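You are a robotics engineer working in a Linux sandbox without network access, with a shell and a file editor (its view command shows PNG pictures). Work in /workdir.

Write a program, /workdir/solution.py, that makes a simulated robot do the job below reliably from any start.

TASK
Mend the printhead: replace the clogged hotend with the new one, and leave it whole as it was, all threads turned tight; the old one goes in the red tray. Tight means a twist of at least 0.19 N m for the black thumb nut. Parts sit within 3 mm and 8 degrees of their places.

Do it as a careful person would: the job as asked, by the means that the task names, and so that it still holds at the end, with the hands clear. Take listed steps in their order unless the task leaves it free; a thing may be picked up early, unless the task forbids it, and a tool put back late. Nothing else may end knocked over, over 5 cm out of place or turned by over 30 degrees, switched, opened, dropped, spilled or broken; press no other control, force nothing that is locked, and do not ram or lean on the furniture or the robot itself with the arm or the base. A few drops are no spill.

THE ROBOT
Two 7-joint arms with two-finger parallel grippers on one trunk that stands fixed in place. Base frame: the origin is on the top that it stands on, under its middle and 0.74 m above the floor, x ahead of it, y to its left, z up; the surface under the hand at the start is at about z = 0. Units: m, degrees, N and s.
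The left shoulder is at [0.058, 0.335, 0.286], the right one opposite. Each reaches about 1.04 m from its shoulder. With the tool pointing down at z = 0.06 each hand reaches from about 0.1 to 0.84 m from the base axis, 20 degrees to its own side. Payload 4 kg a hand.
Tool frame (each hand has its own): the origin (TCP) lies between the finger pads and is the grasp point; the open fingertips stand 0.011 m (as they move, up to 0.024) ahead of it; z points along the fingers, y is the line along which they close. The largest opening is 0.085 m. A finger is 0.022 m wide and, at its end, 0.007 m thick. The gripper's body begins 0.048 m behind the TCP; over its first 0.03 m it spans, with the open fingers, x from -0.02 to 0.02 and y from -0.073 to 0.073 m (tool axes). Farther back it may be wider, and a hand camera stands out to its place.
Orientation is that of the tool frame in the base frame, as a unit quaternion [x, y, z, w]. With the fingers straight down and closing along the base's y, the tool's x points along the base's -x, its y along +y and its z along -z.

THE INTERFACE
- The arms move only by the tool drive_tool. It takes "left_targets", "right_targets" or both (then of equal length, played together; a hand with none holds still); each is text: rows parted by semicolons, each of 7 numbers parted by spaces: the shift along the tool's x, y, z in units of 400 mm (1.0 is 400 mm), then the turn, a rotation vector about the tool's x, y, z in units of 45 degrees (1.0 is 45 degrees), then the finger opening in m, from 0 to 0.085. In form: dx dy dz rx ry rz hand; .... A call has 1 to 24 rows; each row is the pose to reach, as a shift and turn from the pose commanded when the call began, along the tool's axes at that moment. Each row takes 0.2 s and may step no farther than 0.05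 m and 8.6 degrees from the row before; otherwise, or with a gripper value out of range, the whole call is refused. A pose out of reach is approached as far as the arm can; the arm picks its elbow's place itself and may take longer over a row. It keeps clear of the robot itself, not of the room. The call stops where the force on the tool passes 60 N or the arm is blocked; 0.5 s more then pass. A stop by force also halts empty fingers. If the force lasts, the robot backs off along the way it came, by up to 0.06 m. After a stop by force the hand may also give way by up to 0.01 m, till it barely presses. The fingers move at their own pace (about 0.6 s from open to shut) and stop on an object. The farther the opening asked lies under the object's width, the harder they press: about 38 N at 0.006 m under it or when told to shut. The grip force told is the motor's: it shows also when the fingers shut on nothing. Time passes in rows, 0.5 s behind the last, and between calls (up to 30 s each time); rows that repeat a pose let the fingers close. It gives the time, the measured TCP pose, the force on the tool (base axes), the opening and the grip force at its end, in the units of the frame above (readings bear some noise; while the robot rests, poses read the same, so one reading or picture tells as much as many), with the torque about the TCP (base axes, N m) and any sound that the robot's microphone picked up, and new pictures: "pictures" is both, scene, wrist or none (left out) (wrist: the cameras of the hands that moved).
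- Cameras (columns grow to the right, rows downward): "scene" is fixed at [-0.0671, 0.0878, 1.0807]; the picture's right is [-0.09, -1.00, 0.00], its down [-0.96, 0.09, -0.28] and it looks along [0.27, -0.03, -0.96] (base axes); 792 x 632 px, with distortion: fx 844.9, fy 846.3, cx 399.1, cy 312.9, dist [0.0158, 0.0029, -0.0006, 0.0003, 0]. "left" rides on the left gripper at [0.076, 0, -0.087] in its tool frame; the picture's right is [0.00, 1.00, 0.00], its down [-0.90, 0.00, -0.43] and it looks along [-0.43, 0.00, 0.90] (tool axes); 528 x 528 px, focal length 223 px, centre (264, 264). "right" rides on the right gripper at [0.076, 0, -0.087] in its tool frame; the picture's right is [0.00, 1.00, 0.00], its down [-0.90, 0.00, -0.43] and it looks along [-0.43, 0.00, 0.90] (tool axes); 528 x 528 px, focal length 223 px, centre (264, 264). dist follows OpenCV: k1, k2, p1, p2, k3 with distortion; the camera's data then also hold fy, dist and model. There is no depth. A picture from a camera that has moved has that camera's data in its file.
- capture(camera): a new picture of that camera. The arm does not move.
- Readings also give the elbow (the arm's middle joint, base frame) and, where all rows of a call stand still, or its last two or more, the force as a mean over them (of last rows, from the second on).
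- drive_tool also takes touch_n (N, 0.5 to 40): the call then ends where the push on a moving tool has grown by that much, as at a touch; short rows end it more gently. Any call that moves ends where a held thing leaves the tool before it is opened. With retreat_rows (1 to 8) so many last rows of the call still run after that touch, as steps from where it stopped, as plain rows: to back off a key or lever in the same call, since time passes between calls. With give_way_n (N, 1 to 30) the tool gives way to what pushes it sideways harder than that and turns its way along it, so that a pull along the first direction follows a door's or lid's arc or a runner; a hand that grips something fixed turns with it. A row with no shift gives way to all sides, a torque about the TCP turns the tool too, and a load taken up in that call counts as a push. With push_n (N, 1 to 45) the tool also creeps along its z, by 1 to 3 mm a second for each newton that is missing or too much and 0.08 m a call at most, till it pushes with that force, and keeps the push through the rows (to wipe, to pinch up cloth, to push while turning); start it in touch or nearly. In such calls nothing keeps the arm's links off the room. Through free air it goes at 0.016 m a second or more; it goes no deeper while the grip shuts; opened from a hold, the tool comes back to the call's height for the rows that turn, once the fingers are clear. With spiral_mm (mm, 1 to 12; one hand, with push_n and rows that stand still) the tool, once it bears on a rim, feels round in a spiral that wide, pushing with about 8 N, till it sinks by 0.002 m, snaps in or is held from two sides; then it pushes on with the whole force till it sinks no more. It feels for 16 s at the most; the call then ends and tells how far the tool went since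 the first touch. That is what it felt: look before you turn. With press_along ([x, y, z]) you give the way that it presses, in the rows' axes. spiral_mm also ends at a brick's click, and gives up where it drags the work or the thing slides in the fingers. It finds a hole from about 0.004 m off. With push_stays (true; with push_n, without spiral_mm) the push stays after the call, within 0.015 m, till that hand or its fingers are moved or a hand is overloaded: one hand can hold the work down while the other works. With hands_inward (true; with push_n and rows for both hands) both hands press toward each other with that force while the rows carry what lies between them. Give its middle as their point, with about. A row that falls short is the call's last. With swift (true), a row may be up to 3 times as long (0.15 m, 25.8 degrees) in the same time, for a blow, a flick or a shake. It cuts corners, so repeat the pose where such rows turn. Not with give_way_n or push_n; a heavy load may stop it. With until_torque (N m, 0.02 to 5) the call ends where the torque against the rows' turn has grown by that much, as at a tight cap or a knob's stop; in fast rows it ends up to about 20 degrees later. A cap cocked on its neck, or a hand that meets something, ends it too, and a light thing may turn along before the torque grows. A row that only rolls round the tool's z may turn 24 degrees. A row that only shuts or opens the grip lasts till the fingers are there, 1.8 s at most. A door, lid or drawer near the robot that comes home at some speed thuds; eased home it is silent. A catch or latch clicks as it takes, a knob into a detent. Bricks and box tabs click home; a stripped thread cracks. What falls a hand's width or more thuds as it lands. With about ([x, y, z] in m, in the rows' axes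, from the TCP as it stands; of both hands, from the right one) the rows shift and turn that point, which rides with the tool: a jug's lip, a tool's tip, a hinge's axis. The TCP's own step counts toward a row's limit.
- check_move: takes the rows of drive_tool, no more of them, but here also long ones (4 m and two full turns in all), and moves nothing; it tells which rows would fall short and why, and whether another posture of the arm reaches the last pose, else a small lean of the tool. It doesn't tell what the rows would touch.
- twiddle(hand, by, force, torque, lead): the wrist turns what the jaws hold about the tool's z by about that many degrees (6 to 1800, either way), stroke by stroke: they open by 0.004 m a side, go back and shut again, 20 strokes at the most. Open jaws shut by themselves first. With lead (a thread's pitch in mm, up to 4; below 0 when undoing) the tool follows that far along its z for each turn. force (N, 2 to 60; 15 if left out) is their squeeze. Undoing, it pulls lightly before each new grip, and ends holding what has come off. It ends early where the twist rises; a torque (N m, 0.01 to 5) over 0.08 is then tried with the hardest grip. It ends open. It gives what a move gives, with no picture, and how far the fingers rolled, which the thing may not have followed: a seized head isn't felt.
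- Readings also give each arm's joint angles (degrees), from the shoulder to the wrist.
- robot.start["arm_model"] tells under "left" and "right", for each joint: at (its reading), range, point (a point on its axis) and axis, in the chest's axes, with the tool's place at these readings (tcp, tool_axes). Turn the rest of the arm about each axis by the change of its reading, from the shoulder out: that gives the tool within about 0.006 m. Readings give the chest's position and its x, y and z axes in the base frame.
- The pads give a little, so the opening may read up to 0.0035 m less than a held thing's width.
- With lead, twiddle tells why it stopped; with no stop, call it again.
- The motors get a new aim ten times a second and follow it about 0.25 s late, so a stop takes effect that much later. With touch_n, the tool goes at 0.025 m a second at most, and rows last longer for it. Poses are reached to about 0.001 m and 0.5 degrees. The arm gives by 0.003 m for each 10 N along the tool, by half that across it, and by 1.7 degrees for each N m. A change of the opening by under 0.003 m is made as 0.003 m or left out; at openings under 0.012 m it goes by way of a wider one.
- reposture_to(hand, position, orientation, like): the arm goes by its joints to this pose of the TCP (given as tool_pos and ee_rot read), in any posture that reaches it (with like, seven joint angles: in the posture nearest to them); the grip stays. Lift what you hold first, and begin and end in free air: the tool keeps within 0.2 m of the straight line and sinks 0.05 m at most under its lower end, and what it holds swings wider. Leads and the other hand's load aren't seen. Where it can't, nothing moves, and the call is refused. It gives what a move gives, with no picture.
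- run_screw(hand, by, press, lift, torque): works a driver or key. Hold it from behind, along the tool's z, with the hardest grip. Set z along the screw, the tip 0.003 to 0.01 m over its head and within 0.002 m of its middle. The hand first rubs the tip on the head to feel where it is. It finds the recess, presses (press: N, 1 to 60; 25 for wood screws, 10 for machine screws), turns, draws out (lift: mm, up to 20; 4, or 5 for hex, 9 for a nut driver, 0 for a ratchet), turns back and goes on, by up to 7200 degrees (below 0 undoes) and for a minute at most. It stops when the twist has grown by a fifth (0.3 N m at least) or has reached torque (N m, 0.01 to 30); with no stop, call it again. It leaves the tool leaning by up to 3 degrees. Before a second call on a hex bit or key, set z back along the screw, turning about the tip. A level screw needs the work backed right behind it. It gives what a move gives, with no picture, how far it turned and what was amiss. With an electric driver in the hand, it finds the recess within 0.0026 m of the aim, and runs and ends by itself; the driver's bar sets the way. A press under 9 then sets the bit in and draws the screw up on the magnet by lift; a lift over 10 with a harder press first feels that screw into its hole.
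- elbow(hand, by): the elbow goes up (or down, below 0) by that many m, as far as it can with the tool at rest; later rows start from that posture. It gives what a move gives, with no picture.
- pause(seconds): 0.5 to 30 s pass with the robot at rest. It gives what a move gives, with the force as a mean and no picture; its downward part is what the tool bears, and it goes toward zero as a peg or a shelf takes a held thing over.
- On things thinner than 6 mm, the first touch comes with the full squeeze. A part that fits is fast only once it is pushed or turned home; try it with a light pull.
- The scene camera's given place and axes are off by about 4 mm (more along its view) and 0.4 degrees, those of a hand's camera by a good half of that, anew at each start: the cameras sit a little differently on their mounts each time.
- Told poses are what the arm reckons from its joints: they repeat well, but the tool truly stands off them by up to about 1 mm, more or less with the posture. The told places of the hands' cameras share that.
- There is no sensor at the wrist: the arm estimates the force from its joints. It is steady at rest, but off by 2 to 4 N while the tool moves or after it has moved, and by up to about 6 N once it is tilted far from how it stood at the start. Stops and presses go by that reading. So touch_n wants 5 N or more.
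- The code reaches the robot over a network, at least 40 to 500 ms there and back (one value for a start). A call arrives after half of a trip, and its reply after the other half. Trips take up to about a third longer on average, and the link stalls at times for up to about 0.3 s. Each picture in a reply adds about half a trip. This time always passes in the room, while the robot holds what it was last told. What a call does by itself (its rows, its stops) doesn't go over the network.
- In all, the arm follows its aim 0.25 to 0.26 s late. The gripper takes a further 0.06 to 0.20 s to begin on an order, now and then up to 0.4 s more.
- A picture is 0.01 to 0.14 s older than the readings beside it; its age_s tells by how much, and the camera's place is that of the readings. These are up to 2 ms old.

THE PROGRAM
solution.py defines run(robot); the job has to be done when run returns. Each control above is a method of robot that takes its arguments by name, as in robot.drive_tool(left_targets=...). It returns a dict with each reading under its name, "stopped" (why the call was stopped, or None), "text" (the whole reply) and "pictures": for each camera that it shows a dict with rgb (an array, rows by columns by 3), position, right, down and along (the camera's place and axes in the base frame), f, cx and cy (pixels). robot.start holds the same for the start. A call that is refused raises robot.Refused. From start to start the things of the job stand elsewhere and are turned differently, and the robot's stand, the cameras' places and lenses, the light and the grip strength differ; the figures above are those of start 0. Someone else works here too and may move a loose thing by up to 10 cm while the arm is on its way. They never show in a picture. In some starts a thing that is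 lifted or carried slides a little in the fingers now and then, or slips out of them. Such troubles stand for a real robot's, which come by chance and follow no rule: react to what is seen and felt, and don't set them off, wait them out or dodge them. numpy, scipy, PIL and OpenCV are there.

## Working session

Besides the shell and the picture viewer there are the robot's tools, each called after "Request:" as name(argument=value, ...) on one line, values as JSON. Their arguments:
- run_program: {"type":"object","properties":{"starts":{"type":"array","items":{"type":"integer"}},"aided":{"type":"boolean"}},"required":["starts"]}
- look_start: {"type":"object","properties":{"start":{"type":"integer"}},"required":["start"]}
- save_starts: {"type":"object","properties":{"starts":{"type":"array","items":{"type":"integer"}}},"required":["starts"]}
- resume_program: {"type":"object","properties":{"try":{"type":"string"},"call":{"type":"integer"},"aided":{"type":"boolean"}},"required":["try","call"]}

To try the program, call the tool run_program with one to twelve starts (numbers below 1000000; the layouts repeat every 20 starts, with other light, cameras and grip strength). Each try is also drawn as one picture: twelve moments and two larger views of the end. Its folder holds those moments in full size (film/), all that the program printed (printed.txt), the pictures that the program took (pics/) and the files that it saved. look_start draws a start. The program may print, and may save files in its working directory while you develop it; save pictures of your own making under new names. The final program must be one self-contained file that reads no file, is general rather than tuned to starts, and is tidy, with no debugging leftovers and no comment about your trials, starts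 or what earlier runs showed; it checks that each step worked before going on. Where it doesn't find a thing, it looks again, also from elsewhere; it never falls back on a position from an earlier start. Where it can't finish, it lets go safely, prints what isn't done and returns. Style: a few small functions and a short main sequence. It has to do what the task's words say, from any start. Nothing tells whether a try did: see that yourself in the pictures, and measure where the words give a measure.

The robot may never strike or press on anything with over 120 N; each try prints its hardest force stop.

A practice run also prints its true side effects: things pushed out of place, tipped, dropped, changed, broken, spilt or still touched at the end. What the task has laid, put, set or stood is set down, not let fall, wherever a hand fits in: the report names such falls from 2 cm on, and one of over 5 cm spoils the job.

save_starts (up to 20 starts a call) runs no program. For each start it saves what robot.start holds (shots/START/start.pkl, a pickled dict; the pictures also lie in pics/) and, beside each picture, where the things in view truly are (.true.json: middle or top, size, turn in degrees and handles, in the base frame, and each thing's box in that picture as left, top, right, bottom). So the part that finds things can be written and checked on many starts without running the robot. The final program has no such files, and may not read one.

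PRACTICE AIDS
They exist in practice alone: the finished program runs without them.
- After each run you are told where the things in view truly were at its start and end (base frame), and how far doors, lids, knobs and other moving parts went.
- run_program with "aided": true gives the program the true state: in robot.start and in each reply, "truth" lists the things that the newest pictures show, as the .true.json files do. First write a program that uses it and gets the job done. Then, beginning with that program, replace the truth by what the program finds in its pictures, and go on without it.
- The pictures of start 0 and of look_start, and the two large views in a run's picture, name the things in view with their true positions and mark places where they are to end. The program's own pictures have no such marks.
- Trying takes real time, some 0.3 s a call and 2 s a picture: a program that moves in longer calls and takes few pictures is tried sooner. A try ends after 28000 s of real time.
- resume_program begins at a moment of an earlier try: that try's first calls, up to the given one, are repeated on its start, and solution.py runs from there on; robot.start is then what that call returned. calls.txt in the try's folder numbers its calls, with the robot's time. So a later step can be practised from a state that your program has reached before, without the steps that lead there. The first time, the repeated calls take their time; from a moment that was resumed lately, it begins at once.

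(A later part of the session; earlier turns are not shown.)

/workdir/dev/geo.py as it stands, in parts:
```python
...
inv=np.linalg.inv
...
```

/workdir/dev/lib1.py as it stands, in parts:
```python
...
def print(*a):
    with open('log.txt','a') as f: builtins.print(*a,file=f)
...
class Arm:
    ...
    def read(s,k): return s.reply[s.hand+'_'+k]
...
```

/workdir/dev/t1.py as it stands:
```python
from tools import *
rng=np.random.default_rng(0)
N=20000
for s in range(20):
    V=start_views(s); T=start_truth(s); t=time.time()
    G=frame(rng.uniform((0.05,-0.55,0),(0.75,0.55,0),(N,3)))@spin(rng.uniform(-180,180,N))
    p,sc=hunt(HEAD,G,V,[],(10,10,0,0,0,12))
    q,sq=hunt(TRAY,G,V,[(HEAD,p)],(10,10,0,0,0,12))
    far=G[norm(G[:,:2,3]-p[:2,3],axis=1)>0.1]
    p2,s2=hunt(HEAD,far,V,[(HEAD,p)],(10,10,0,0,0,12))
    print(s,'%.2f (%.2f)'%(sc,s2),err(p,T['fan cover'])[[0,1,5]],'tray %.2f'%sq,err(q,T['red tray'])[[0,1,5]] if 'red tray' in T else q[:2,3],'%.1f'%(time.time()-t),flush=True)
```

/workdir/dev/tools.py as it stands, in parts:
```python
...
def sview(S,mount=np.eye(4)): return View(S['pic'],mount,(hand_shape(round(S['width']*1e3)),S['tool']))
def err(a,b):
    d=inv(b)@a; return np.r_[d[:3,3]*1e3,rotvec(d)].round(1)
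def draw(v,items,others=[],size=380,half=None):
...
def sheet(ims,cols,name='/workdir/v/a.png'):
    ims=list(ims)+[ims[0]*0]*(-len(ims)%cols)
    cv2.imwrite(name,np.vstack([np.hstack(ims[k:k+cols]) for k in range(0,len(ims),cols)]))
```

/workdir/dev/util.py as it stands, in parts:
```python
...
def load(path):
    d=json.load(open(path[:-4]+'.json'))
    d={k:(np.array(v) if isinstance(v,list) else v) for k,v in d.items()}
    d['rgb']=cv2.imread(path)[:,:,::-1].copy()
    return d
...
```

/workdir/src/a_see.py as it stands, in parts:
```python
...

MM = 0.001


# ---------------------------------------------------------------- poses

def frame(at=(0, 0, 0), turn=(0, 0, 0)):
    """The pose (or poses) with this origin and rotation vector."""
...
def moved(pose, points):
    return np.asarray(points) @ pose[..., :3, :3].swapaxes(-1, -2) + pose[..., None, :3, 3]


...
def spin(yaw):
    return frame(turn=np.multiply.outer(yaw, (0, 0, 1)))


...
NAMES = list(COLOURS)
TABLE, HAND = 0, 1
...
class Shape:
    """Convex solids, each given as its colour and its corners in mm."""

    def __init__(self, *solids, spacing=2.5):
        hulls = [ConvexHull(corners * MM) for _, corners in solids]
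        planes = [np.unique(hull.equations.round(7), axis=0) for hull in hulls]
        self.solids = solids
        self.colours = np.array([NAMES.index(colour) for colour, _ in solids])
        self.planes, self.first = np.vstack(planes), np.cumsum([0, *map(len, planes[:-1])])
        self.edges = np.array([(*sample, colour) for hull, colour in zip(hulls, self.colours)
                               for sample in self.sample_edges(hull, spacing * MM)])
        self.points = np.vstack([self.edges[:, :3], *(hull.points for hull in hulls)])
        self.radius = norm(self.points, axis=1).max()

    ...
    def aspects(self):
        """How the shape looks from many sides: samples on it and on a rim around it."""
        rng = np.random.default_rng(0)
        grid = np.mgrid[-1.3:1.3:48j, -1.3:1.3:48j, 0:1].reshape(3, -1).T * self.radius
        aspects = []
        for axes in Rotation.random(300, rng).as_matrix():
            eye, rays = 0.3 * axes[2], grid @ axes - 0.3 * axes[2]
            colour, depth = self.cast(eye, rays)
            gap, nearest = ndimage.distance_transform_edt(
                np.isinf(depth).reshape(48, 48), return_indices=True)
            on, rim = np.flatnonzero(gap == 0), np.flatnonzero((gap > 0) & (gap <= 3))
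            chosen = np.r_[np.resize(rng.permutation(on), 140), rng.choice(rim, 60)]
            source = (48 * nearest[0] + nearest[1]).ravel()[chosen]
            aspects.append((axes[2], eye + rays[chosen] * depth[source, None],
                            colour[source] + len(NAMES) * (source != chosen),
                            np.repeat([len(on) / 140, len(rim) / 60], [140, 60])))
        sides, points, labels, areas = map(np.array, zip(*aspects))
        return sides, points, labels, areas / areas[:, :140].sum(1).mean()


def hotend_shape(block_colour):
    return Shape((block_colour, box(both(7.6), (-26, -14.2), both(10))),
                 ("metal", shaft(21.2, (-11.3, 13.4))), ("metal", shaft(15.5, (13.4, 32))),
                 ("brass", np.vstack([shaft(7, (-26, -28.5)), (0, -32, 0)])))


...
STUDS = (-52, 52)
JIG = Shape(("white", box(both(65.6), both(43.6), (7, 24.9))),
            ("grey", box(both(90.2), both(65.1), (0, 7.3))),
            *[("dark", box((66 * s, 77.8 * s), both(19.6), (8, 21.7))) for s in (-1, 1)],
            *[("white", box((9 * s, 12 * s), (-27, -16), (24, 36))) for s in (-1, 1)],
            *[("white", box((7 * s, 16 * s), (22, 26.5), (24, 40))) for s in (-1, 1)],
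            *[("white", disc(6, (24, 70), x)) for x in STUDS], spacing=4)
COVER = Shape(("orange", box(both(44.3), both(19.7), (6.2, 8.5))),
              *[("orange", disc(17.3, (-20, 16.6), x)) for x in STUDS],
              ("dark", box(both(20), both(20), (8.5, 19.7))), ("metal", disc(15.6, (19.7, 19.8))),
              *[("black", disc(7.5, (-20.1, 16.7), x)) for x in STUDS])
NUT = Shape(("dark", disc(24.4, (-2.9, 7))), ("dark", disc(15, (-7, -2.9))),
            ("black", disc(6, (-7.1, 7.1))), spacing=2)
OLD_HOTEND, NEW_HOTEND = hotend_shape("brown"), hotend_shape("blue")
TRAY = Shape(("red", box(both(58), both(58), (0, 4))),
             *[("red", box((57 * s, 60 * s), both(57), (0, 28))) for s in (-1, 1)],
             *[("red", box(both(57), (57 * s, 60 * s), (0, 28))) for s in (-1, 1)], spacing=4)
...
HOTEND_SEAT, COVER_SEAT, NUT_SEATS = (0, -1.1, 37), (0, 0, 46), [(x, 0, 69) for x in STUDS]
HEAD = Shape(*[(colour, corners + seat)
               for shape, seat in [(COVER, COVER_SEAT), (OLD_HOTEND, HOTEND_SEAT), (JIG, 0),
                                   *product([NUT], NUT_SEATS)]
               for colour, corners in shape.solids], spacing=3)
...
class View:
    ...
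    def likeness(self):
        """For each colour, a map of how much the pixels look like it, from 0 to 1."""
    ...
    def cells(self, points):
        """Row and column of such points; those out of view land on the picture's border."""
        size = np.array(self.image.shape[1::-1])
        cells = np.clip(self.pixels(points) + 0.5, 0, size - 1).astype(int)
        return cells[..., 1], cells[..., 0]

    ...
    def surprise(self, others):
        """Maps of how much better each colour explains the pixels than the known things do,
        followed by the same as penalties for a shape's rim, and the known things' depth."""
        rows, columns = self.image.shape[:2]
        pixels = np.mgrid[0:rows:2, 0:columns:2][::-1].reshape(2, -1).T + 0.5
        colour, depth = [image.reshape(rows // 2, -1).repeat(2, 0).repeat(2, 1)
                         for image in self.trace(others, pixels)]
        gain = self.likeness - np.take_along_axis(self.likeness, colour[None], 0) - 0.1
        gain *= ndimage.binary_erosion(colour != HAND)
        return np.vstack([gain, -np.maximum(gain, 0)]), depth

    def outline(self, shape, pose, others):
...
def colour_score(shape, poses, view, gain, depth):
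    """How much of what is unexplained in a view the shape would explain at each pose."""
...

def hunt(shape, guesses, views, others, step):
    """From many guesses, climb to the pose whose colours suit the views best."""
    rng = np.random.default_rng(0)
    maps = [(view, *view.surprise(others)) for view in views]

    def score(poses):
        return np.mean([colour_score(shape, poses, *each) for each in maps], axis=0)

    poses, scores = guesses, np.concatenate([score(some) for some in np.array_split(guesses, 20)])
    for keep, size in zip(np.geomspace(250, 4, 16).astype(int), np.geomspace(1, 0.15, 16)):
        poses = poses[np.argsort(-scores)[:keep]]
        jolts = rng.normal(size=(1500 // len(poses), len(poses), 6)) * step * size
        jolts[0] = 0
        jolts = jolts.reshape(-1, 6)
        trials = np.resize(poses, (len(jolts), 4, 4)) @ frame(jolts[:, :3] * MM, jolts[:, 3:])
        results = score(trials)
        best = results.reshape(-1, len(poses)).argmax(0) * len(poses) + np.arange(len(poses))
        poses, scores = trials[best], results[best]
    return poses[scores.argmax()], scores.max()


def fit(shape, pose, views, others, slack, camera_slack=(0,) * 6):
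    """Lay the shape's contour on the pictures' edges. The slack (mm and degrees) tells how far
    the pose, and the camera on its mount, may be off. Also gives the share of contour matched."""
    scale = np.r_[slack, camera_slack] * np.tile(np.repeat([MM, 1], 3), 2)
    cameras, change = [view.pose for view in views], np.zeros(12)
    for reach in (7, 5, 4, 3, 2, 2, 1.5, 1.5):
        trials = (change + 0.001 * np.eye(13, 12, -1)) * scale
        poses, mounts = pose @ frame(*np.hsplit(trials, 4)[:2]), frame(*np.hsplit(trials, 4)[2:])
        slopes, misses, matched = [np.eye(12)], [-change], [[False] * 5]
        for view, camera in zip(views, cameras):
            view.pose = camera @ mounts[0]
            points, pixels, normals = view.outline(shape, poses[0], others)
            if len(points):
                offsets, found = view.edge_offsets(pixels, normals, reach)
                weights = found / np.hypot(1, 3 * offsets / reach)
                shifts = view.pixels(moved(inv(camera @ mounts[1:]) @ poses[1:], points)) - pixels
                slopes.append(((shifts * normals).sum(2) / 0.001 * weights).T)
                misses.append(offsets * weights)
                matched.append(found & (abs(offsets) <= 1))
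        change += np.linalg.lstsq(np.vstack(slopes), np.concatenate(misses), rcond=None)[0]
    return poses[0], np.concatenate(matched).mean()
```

```bash
cd /workdir && python3 - <<'E'
s=open('src/a_see.py').read()
s=s.replace("""        return sides, points, labels, areas / areas[:, :140].sum(1).mean()
""","""        telling = labels % len(NAMES) == self.colours[0]
        areas[telling] *= max(1, (~telling).sum() / telling.sum())
        return sides, points, labels, areas / areas[:, :140].sum(1).mean()
""")
s=s.replace("""        gain = self.likeness - np.take_along_axis(self.likeness, colour[None], 0) - 0.1
        gain *= ndimage.binary_erosion(colour != HAND)
        return np.vstack([gain, -np.maximum(gain, 0)]), depth
""","""        expected = np.take_along_axis(self.likeness, colour[None], 0)
        gain = self.likeness - expected - 0.1
        penalty = 0.7 * np.maximum(gain, 0) + np.maximum(0.5 - expected, 0)
        return np.vstack([gain, -penalty]) * ndimage.binary_erosion(colour != HAND), depth
""")
open('src/a_see.py','w').write(s)
E
cd dev && python3 t1.py
```

```text
0 0.70 (0.16) [6.2 2.7 2.6] tray 0.60 [  8.5   5.8 177.5] 7.0
1 0.62 (0.14) [-2.8 -2.2  0.8] tray 0.89 [ 6.4 -0.9 -3.2] 5.8
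2 0.86 (0.18) [   1.8    0.7 -180. ] tray 0.21 [ 2.9 -6.1 91.8] 5.5
3 0.85 (0.17) [  -3.8   -1.1 -178.7] tray 0.99 [  -4.3   -0.2 -177.6] 5.7
4 0.87 (0.12) [ -1.2  -2.4 178.8] tray 0.41 [ -0.4  -0.8 -89.1] 5.7
5 0.89 (0.16) [   0.2   -1.9 -178.5] tray 0.48 [  2.1  -5.3 177.8] 5.9
6 0.67 (0.14) [-5.  -0.3 -0.5] tray 0.48 [-3.7  0.9  0.2] 5.8
7 0.71 (0.13) [   0.9    1.9 -178.4] tray 0.54 [-1.1  5.4  0.8] 5.8
8 0.70 (0.16) [  0.9   0.3 178.1] tray 0.67 [ 5.5  0.9 -1. ] 5.8
9 1.00 (0.16) [ 0.5 -1.5  3. ] tray 0.71 [-2.3 -3.2 88.9] 6.2
10 0.84 (0.12) [  -0.6    2.8 -179.8] tray 0.67 [ 7.1  2.4 -0.3] 5.9
11 0.92 (0.17) [  1.7   3.6 178.6] tray 0.69 [  2.8   3.3 179.3] 5.8
12 0.55 (0.16) [  -1.8   -1.5 -176.8] tray 0.41 [ -1.   -1.7 175.3] 5.4
13 0.90 (0.21) [2.6 1.8 2. ] tray 0.45 [ 2.4  3.1 87.1] 5.8
14 0.86 (0.12) [-1.   1.9  2.5] tray 0.64 [  2.6   6.6 -90.4] 5.5
15 0.94 (0.19) [ 0.2  1.2 -0.6] tray 0.28 [ 0.07 -0.14] 5.7
16 0.94 (0.10) [-0.7 -1.5 -2. ] tray 0.70 [-3.3 -1.4 87.4] 6.1
17 0.29 (0.12) [ 4.6 -2.5 -0.9] tray 0.65 [  1.6   3.1 172.2] 5.6
18 0.72 (0.13) [-2.9 -6.8 -1.2] tray 0.81 [ 2.3 -2.4 90.2] 5.9
19 0.75 (0.16) [ -0.9  -0.6 178.7] tray 0.63 [ -1.7   0.5 -95.2] 6.0
```

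```bash
cd /workdir && cat > dev/t2.py <<'E'
from tools import *
rng=np.random.default_rng(0)
ims=[]
def tumbled(at,r,N,z):
    return frame(at+rng.uniform((-r,-r,z[0]),(r,r,z[1]),(N,3)))@spin(rng.uniform(-180,180,N))
for s in [1,6,15,17,19,4,9,13]:
    S=pickle.load(open(f'/workdir/runs/007_start{s}/shots.pkl','rb')); T={t['name']:frame(t['centre'],(0,0,t['yaw'])) for t in S[0]['truth'] if 'centre' in t}
    V=[sview(x) for x in S]; t=time.time(); N=20000
    G=frame(rng.uniform((0.05,-0.55,0),(0.75,0.55,0),(N,3)))@spin(rng.uniform(-180,180,N))
    p,sc=hunt(HEAD,G,V[:1],[],(10,10,0,0,0,12))
    told=V[1].pose
    q,m=fit(HEAD,p,V[1:4],[],(5,5,0,0,0,5),(3,3,3,.3,.3,.3)); mount=inv(told)@V[1].pose
    two=q@spin([0,180])
    a=np.mean([colour_score(HEAD,two,v,*v.surprise([])) for v in V[1:4]],axis=0)
    oth=[(JIG,q),(COVER,q@frame(np.multiply(COVER_SEAT,MM)))]
    b=np.mean([colour_score(OLD_HOTEND,two@frame(np.multiply(HOTEND_SEAT,MM)),v,*v.surprise(oth)) for v in V[1:4]],axis=0)
    c=[fit(HEAD,x,V[1:4],[],(0,)*6)[1] for x in two]
    print(s,'%.2f'%sc,err(p,T['fan cover'])[[0,1,5]],err(q,T['fan cover'])[[0,1,5]],'m %.2f'%m,err(mount,np.eye(4)),'side',a,b,np.array(c))
    V=[sview(x,mount) for x in S]
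    oth=[(HEAD,q),(TRAY,T['red tray']@frame((0,0,-.014)))]
    G=tumbled(q[:3,3],0.4,40000,(0.011,0.011))
    h,sc=hunt(NEW_HOTEND,G,V[:4],oth,(6,6,0,0,0,20))
    h2,sc2=hunt(NEW_HOTEND,G,V[:4],oth+[(NEW_HOTEND,h)],(6,6,0,0,0,20))
    h3,sc3=hunt(NEW_HOTEND,tumbled(h[:3,3],0.03,5000,(-0.005,0.01)),V[4:6],oth,(3,3,3,10,25,10))
    h4,m=fit(NEW_HOTEND,h3,V[4:6],oth,(3,3,3,8,20,8))
    print('    hot %.2f (%.2f)'%(sc,sc2),err(h,T['new hotend'])[[0,1,5]],'%.2f'%sc3,err(h3,T['new hotend']),'%.2f'%m,err(h4,T['new hotend']),'%.1f'%(time.time()-t),flush=True)
    ims+=[draw(V[1],[(HEAD,q)]),draw(V[5],[(NEW_HOTEND,h4)],oth)]
sheet(ims,4)
E
cd dev && python3 t2.py
```

```text
1 1.41 [ 0.4 -0.8  0.7] [ 0.5  1.4 -0.1] m 0.90 [ 0.2  1.7 -1.  -0.1  0.  -0. ] side [1.14 1.  ] [ 0.04 -0.05] [0.9  0.88]
    hot 0.04 (0.03) [ 161.1 -134.5 -171.6] 0.12 [ 162.9 -150.1    8.1  -24.9  -45.9   23.3] 0.30 [ 163.4 -150.2    9.1  -23.7  -36.9   20.5] 13.6
6 1.20 [-5.6 -2.   1.1] [-3.1 -0.6  0.1] m 0.58 [ 0.5  0.4  1.8  0.2 -0.2 -0.1] side [0.99 0.99] [ 0.05 -0.08] [0.58 0.57]
    hot 0.11 (0.07) [-127.6  395.2 -119. ] 0.00 [-119.1  375.1   -0.9    0.     0.   166.8] 0.00 [-119.1  375.1   -0.9    0.     0.   166.8] 11.3
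15 1.44 [ 1.5 -1.1 -0.7] [ 0.5  0.3 -0.1] m 0.92 [-0.6  1.7 -4.1  0.1  0.1  0. ] side [1.07 0.99] [ 0.05 -0.1 ] [0.92 0.9 ]Traceback (most recent call last):
  File "/workdir/dev/t2.py", line 20, in <module>
    oth=[(HEAD,q),(TRAY,T['red tray']@frame((0,0,-.014)))]
                        ~^^^^^^^^^^^^
KeyError: 'red tray'
```

View /workdir/v/a.png

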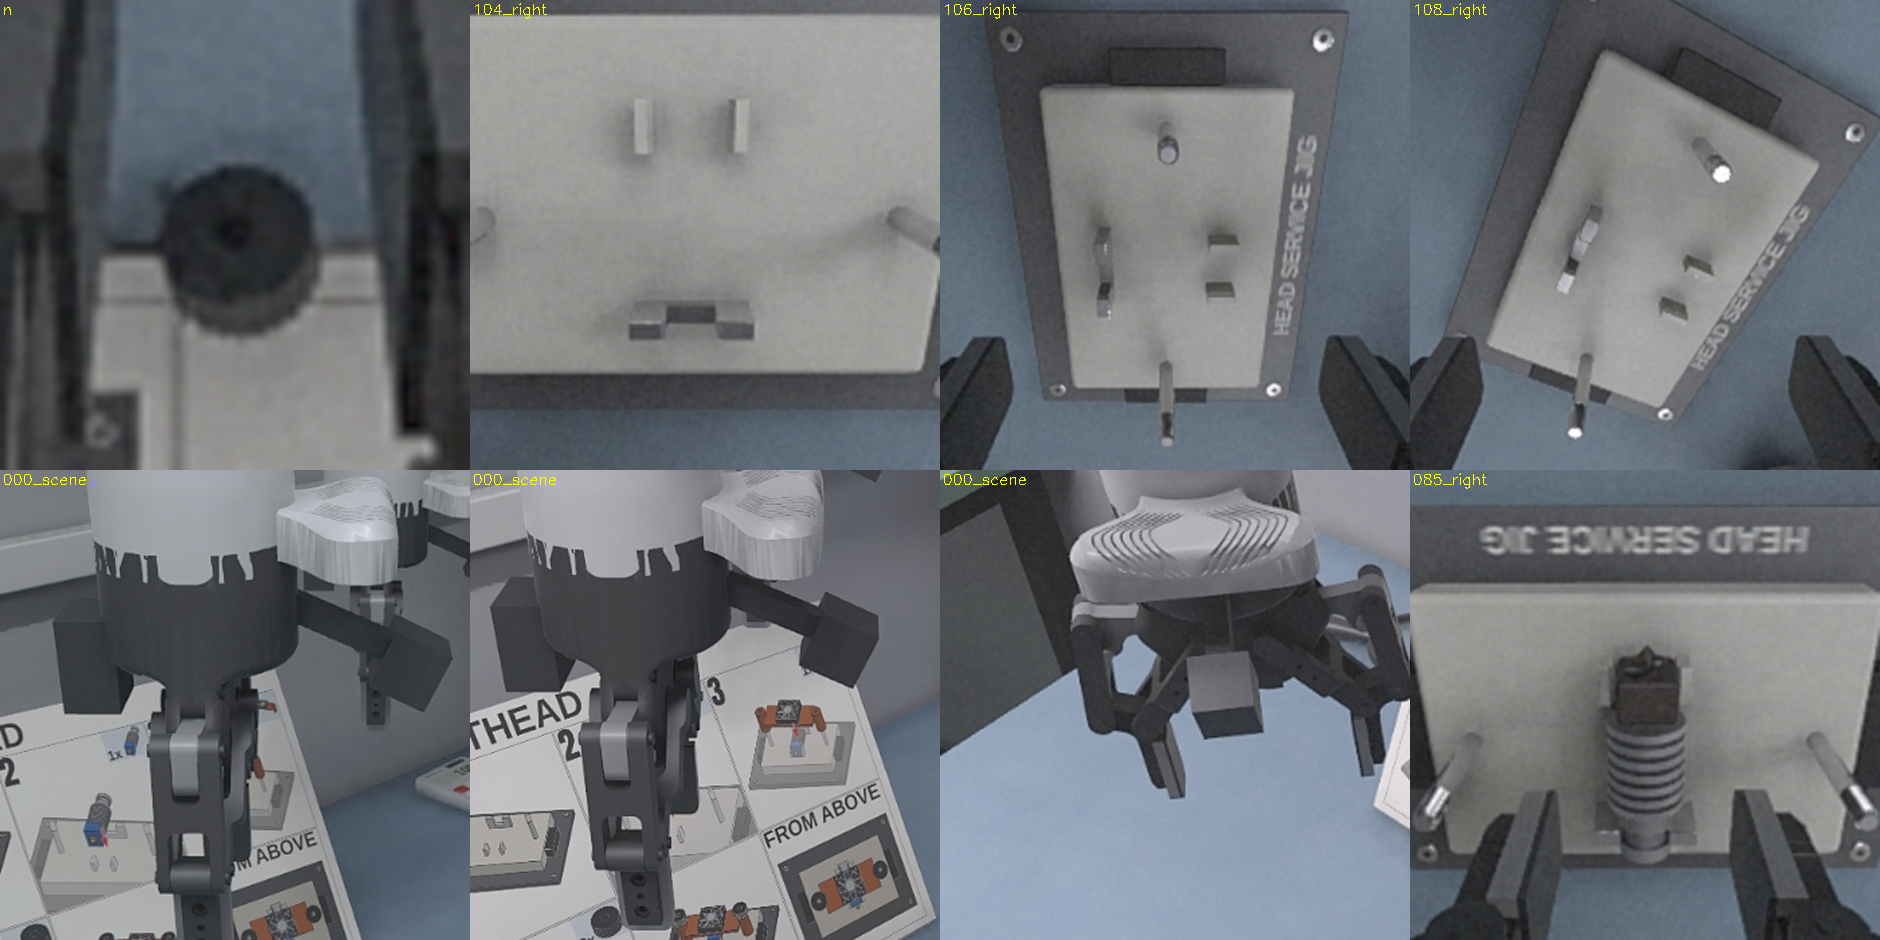

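```bash
cd /workdir && python3 dev/g3.py 2>&1 | tail -14; cat > dev/t3.py <<'E'
from tools import *
ims=[]
for s in [1,6,15,17]:
    S=pickle.load(open(f'/workdir/runs/007_start{s}/shots.pkl','rb')); T={t['name']:frame(t['centre'],(0,0,t['yaw'])) for t in S[0]['truth'] if 'centre' in t}
    for k in (0,1,5):
        v=sview(S[k]); print(s,k,colour_score(NEW_HOTEND,T['new hotend'][None],v,*v.surprise([])))
    ims.append(np.uint8(np.clip(v.image[:,:,::-1],0,255)))
    for c in ('table','blue','metal'): ims.append(np.dstack([np.uint8(255*v.likeness[NAMES.index(c)])]*3))
sheet([cv2.resize(i,(300,300)) for i in ims],4)
E
cd dev; python3 t3.py
```

```text
brown   [-1.33 -0.92 -0.72 -0.55 -0.01] [-1.01 -0.43 -0.37 -0.33 -0.31] [-0.1  -0.05 -0.02 -0.01  0.01]
dark    [-1.59 -1.34 -0.99 -0.6   0.03] [-0.66 -0.3  -0.26 -0.23 -0.19] [-0.09 -0.04 -0.02 -0.01  0.02]
grey    [-1.12 -0.71 -0.31  0.03  0.38] [-0.29 -0.26 -0.24 -0.22 -0.08] [-0.04 -0.03 -0.02 -0.01  0.  ]
hand    [-1.57 -1.33 -1.08 -0.26  0.42] [-0.36 -0.29 -0.23 -0.16  0.02] [-0.07 -0.03 -0.01  0.01  0.03]
metal   [-0.87 -0.47 -0.07  0.38  0.67] [-0.26 -0.24 -0.23 -0.17  0.08] [-0.06 -0.03 -0.02 -0.01 -0.  ]
nut     [-1.28 -1.05 -0.72 -0.33 -0.03] [-0.86 -0.33 -0.27 -0.25 -0.15] [-0.11 -0.04 -0.02 -0.01  0.01]
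orange  [-1.13 -0.8  -0.46 -0.21  0.01] [-1.43 -1.32 -1.18 -1.   -0.44] [-0.13 -0.1  -0.07 -0.05 -0.01]
paper   [-1.07 -0.31  0.29  0.48  0.65] [-0.4  -0.33 -0.32 -0.28 -0.07] [-0.04 -0.01 -0.    0.    0.02]
red     [-1.13 -0.78 -0.59 -0.35 -0.02] [-1.46 -1.4  -1.29 -1.07 -0.02] [-0.54 -0.51 -0.48 -0.38 -0.01]
table   [-0.54 -0.2   0.02  0.16  0.37] [-0.08 -0.02 -0.    0.01  0.03] [-0.02 -0.01  0.    0.01  0.02]
white   [-0.88 -0.37  0.27  0.44  0.6 ] [-0.51 -0.35 -0.33 -0.32 -0.27] [-0.05 -0.01  0.    0.01  0.01]
black   [-2.02 -1.49 -1.15 -0.62 -0.39] [-0.32 -0.29 -0.26 -0.25 -0.18] [-0.05 -0.02 -0.01  0.01  0.05]
x       [-1.26 -0.99 -0.48  0.06  0.57] [-0.84 -0.38 -0.28 -0.25 -0.23] [-0.1  -0.05 -0.03 -0.01  0.01]
brass   [-1.04 -0.82 -0.57 -0.18 -0.03] [-1.12 -0.97 -0.51  0.46  0.79] [-0.07 -0.03  0.03  0.17  0.23]
1 0 [0.41]
1 1 [0.38]
1 5 [0.29]
6 0 [-0.11]
6 1 [-0.19]
6 5 [0.41]
15 0 [0.58]
15 1 [0.31]
15 5 [0.53]
17 0 [0.11]
17 1 [0.13]
17 5 [0.17]
```

View /workdir/v/a.png

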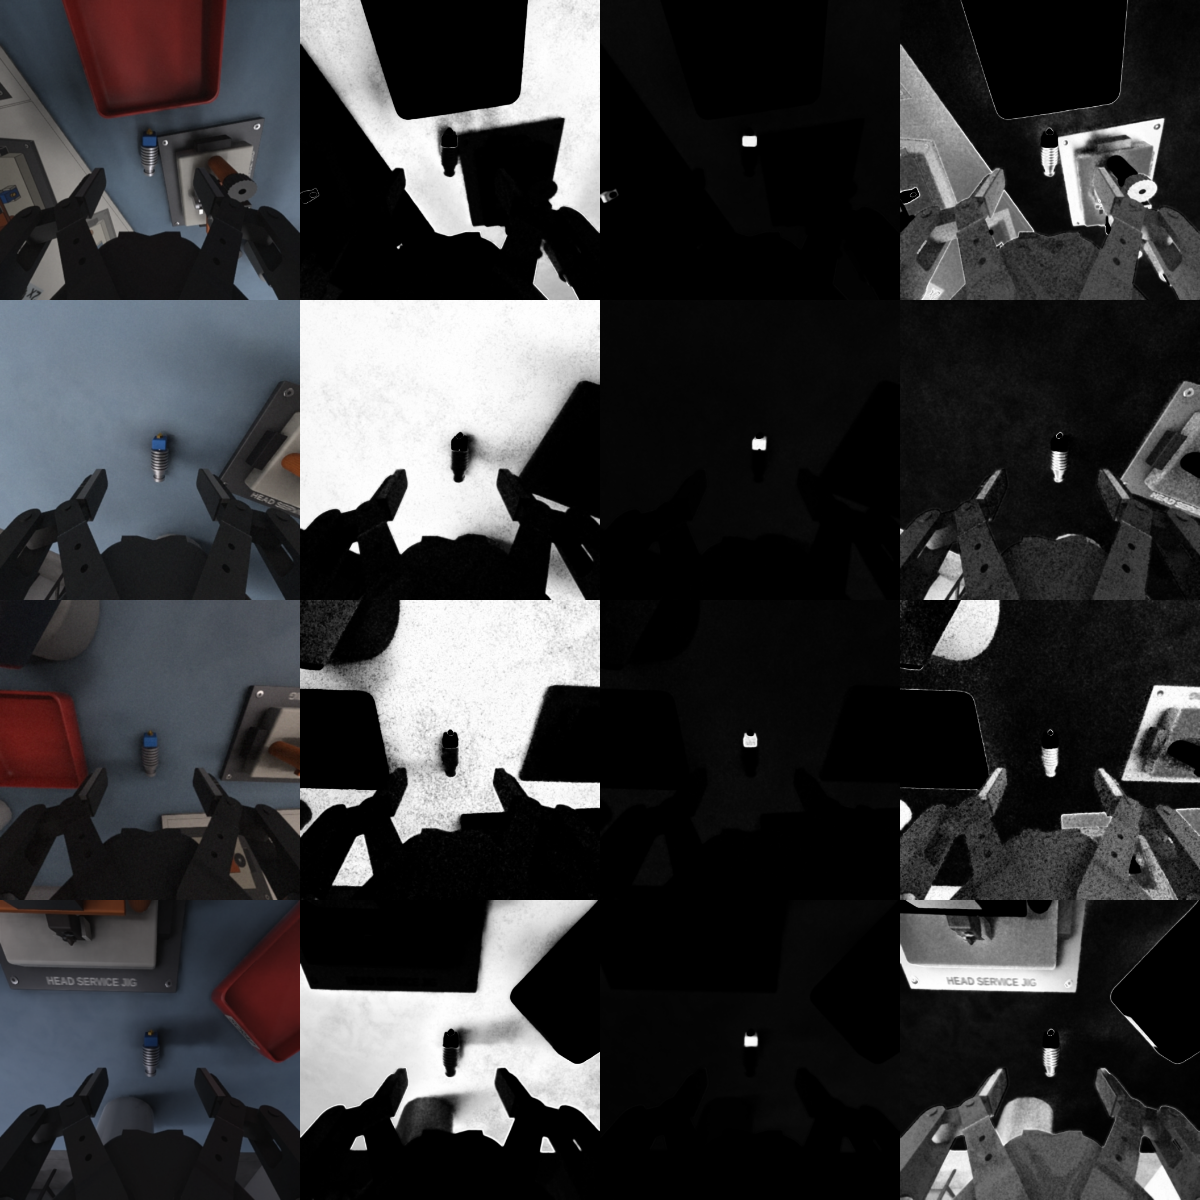

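```bash
cd /workdir && python3 - <<'E'
s=open('src/a_see.py').read()
a=s.index("def hunt("); b=s.index("def fit(")
s=s[:a]+'''def guess_poses(shape, maps, region, rng, count=20000):
    """Poses that put the shape's main colour on unexplained patches of about the right size."""
    _, points, labels, _ = shape.aspects
    patch = points[labels == shape.colours[0]]
    heights = np.arange(10, 80, 10) * MM if any(shape.tumbles) else [patch[:, 2].mean()]
    places = np.array([GRID + (0, 0, height) for height in heights])
    seen = sum(gain[shape.colours[0]][view.cells(moved(inv(view.pose), places))].clip(0)
               for view, gain, _ in maps)
    fine, broad = [ndimage.gaussian_filter(seen, k * norm(patch.std(0)) / CELL, axes=(1, 2))
                   for k in (0.6, 1.5)]
    odds = (np.float64(fine - broad).clip(0) ** 4 + 1e-12) * region
    chosen = rng.choice(places.reshape(-1, 3), count, p=odds.ravel() / odds.sum())
    turns = rng.uniform(-180, 180, (2, count))
    return frame(chosen) @ spin(turns[0]) @ frame(turn=np.outer(turns[1], shape.tumbles)) \\
        @ frame(-patch.mean(0))


def hunt(shape, views, others, region):
    """The pose within a region of the table whose colours suit the views best, and its score."""
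    rng = np.random.default_rng(0)
    maps = [(view, *view.surprise(others)) for view in views]
    step = np.repeat([0.12 * shape.radius, 15], 3) * (1 if any(shape.tumbles) else LEVEL)

    def score(poses):
        return np.mean([colour_score(shape, poses, *each) for each in maps], axis=0)

    poses = guess_poses(shape, maps, region, rng)
    scores = np.concatenate([score(some) for some in np.array_split(poses, 20)])
    for keep, size in zip(np.geomspace(250, 4, 16).astype(int), np.geomspace(1, 0.15, 16)):
        jolts = rng.normal(size=(1500 // keep * keep, 6)) * step * size
        jolts[:keep] = 0
        trials = np.resize(poses[np.argsort(-scores)[:keep]], (len(jolts), 4, 4))
        trials = trials @ frame(*np.hsplit(jolts, 2))
        results = score(trials)
        best = results.reshape(-1, keep).argmax(0) * keep + np.arange(keep)
        poses, scores = trials[best], results[best]
    return poses[scores.argmax()], scores.max()


'''+s[b:]
s=s.replace("""MM = 0.001
""","""MM = 0.001
CELL = 5 * MM
GRID = np.moveaxis(np.mgrid[-40:180, -170:170, 0:1][..., 0], 0, -1) * CELL  # covers the table top
LEVEL = np.array([1, 1, 0, 0, 0, 1])  # the freedoms of a thing that stands flat
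""")
s=s.replace('''    """Convex solids, each given as its colour and its corners in mm."""

    def __init__(self, *solids, spacing=2.5):''','''    """Convex solids, each given as its colour and its corners. The first has the main colour.
    A loose part tumbles about the given axis when it falls."""

    def __init__(self, *solids, tumbles=(0, 0, 0), spacing=2.5):''')
s=s.replace("        self.solids = solids\n","        self.solids, self.tumbles = solids, tumbles\n")
s=s.replace("""(0, -32, 0)])))""","""(0, -32, 0)])), tumbles=(0, 1, 0))""")
s=s.replace("""(-20.1, 16.7), x)) for x in STUDS])""","""(-20.1, 16.7), x)) for x in STUDS], tumbles=(1, 0, 0))""")
s=s.replace("""(-7.1, 7.1))), spacing=2)""","""(-7.1, 7.1))), tumbles=(1, 0, 0), spacing=2)""")
open('src/a_see.py','w').write(s)
E
cat >> dev/tools.py <<'E'
def around(p,r): return norm(GRID[...,:2]-np.asarray(p)[:2],axis=-1)<r
def up(h): return h if h[2,2]>0 else h@frame(turn=(0,180,0))
E
cat > dev/t2.py <<'E'
from tools import *
ims=[]
for s in [1,6,15,17,19,4,9,13]:
    S=pickle.load(open(f'/workdir/runs/007_start{s}/shots.pkl','rb')); T={t['name']:frame(t['centre'],(0,0,t['yaw'])) for x in S[5::-1] for t in x['truth'] if 'centre' in t}
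    V=[sview(x) for x in S]; t=time.time(); N=20000
    p,sc=hunt(HEAD,V[:1],[],1)
    told=V[1].pose
    q,m=fit(HEAD,p,V[1:4],[],(5,5,0,0,0,5),(3,3,3,.3,.3,.3)); mount=inv(told)@V[1].pose
    two=q@spin([0,180])
    a=np.mean([colour_score(HEAD,two,v,*v.surprise([])) for v in V[1:4]],axis=0)
    oth=[(JIG,q),(COVER,q@frame(np.multiply(COVER_SEAT,MM)))]
    b=np.mean([colour_score(OLD_HOTEND,two@frame(np.multiply(HOTEND_SEAT,MM)),v,*v.surprise(oth)) for v in V[1:4]],axis=0)
    print(s,'%.2f'%sc,err(p,T['fan cover'])[[0,1,5]],err(q,T['fan cover'])[[0,1,5]],'m %.2f'%m,err(mount,np.eye(4)),'side',a,b)
    V=[sview(x,mount) for x in S]
    oth=[(HEAD,q),(TRAY,T['red tray']@frame((0,0,-.014)))]
    h,sc=hunt(NEW_HOTEND,V[:4],oth,1)
    h2,sc2=hunt(NEW_HOTEND,V[:4],oth,~around(h[:3,3],0.07))
    h3,sc3=hunt(NEW_HOTEND,V[4:6],oth,around(h[:3,3],0.07))
    h4,m=fit(NEW_HOTEND,h3,V[4:6],oth,(3,3,3,8,20,8))
    print('    hot %.2f (%.2f)'%(sc,sc2),err(up(h),T['new hotend']),'%.2f'%sc3,err(up(h3),T['new hotend']),'%.2f'%m,err(up(h4),T['new hotend']),'%.1f'%(time.time()-t),flush=True)
    ims+=[draw(V[1],[(HEAD,q)]),draw(V[5],[(NEW_HOTEND,h4)],oth)]
sheet(ims,4)
E
cd dev && python3 t2.py
```

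```text
1 1.41 [ 0.4 -0.9  0.6] [ 0.5  1.4 -0.1] m 0.90 [ 0.2  1.7 -1.  -0.1  0.  -0. ] side [1.14 1.  ] [ 0.04 -0.05]
    hot 0.60 (0.05) [ 0.  -0.6  2.3 -2.3 89.9 -1.4] 0.66 [ -0.    5.8 -10.1   3.   82.6   2.2] 0.65 [  0.1   5.9 -12.3  -0.   84.9  -4.1] 10.0
6 1.20 [-5.6 -1.2 -0. ] [-2.8 -0.2 -0. ] m 0.60 [-0.1  0.8  1.9  0.2 -0.2 -0.1] side [1.03 1.03] [ 0.06 -0.06]
    hot 0.44 (0.09) [ 7.9 -1.9 -5.  -4.5 12.  -5.4] 0.59 [  2.6   3.7 -13.4  12.8  66.9  11.2] 0.54 [  1.9   4.5 -15.2  11.9  77.1  17. ] 8.4
15 1.43 [ 1.5 -0.7  0.3] [ 0.5  0.3 -0.1] m 0.92 [-0.6  1.7 -4.   0.1  0.1  0. ] side [1.07 0.99] [ 0.05 -0.1 ]
    hot 0.39 (0.06) [ -0.1  -0.5   1.2  -5.5 -88.9  -0.6] 0.71 [  0.5   4.4  -7.2   5.6 -13.8  -0.1] 0.78 [ 0.8  1.7 -5.2 -2.7 -3.5  0.2] 9.1
17 1.50 [-2.4 -1.6  1.6] [ 0.5  0.8 -0.2] m 0.94 [-1.   1.6 -2.1 -0.  -0.2 -0.1] side [1.19 1.06] [ 0.05 -0.08]
    hot 0.53 (0.05) [ 0.7 -0.4  0.9 -1.3 -1.  -0.2] 0.55 [  0.6   4.8 -12.8  -1.2  35.5  -2.4] 0.64 [ -0.2   5.5 -13.7   1.1   9.6   0.2] 9.7
19 1.53 [-3.3 -2.4  0.1] [-0.8 -3.9  0.1] m 0.37 [ 0.   0.6 -1.1 -0.4 -0.6 -0.3] side [0.96 0.97] [-0.   -0.06]
    hot 0.24 (0.04) [-1.1  3.1  4.3  0.1 89.3 -0.5] 0.63 [-3.2  6.7 -1.1  3.7 86.9  3.2] 0.62 [-2.7  6.  -0.9  4.  88.2  2.2] 8.7
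4 1.28 [ -0.4   0.5 179.1] [  -1.     0.9 -180. ] m 0.93 [ 0.3  2.2  4.1  0.  -0.  -0.1] side [0.89 1.02] [-0.09  0.09]
    hot 0.27 (0.04) [-3.9 -0.2  1.4 -6.1 56.9 -5.6] 0.66 [-2.3  2.6 -3.7  0.2 21.2  1.3] 0.82 [-2.   1.2 -4.  -2.2 -1.4  0.1] 8.9
9 1.47 [-2.4 -0.6  0.3] [ 0.3 -1.9  0.1] m 0.90 [-2.5  0.4  1.8  0.3 -0.   0.1] side [1.   0.89] [ 0.08 -0.04]
    hot 0.52 (0.07) [-2.   0.4  1.3 -6.4 76.8 -4.4] 0.65 [ -2.    5.9  -7.9   7.1 -13.7   0.2] 0.85 [-1.7  1.   0.2  0.8 -0.1  0.3] 9.1
13 1.48 [-0.   1.5  0.4] [ 0.6  0.7 -0.4] m 0.92 [-1.3 -0.5  0.6  0.   0.1  0.1] side [1.1  0.88] [ 0.08 -0.01]
    hot 0.60 (0.04) [ 2.5 -0.2  0.9 -2.5 19.8 -2.1] 0.72 [ 1.5  6.  -8.3  5.  86.1  3.3] 0.59 [  1.6   8.3 -14.6  -0.7 -88.7   1.7] 9.1
```

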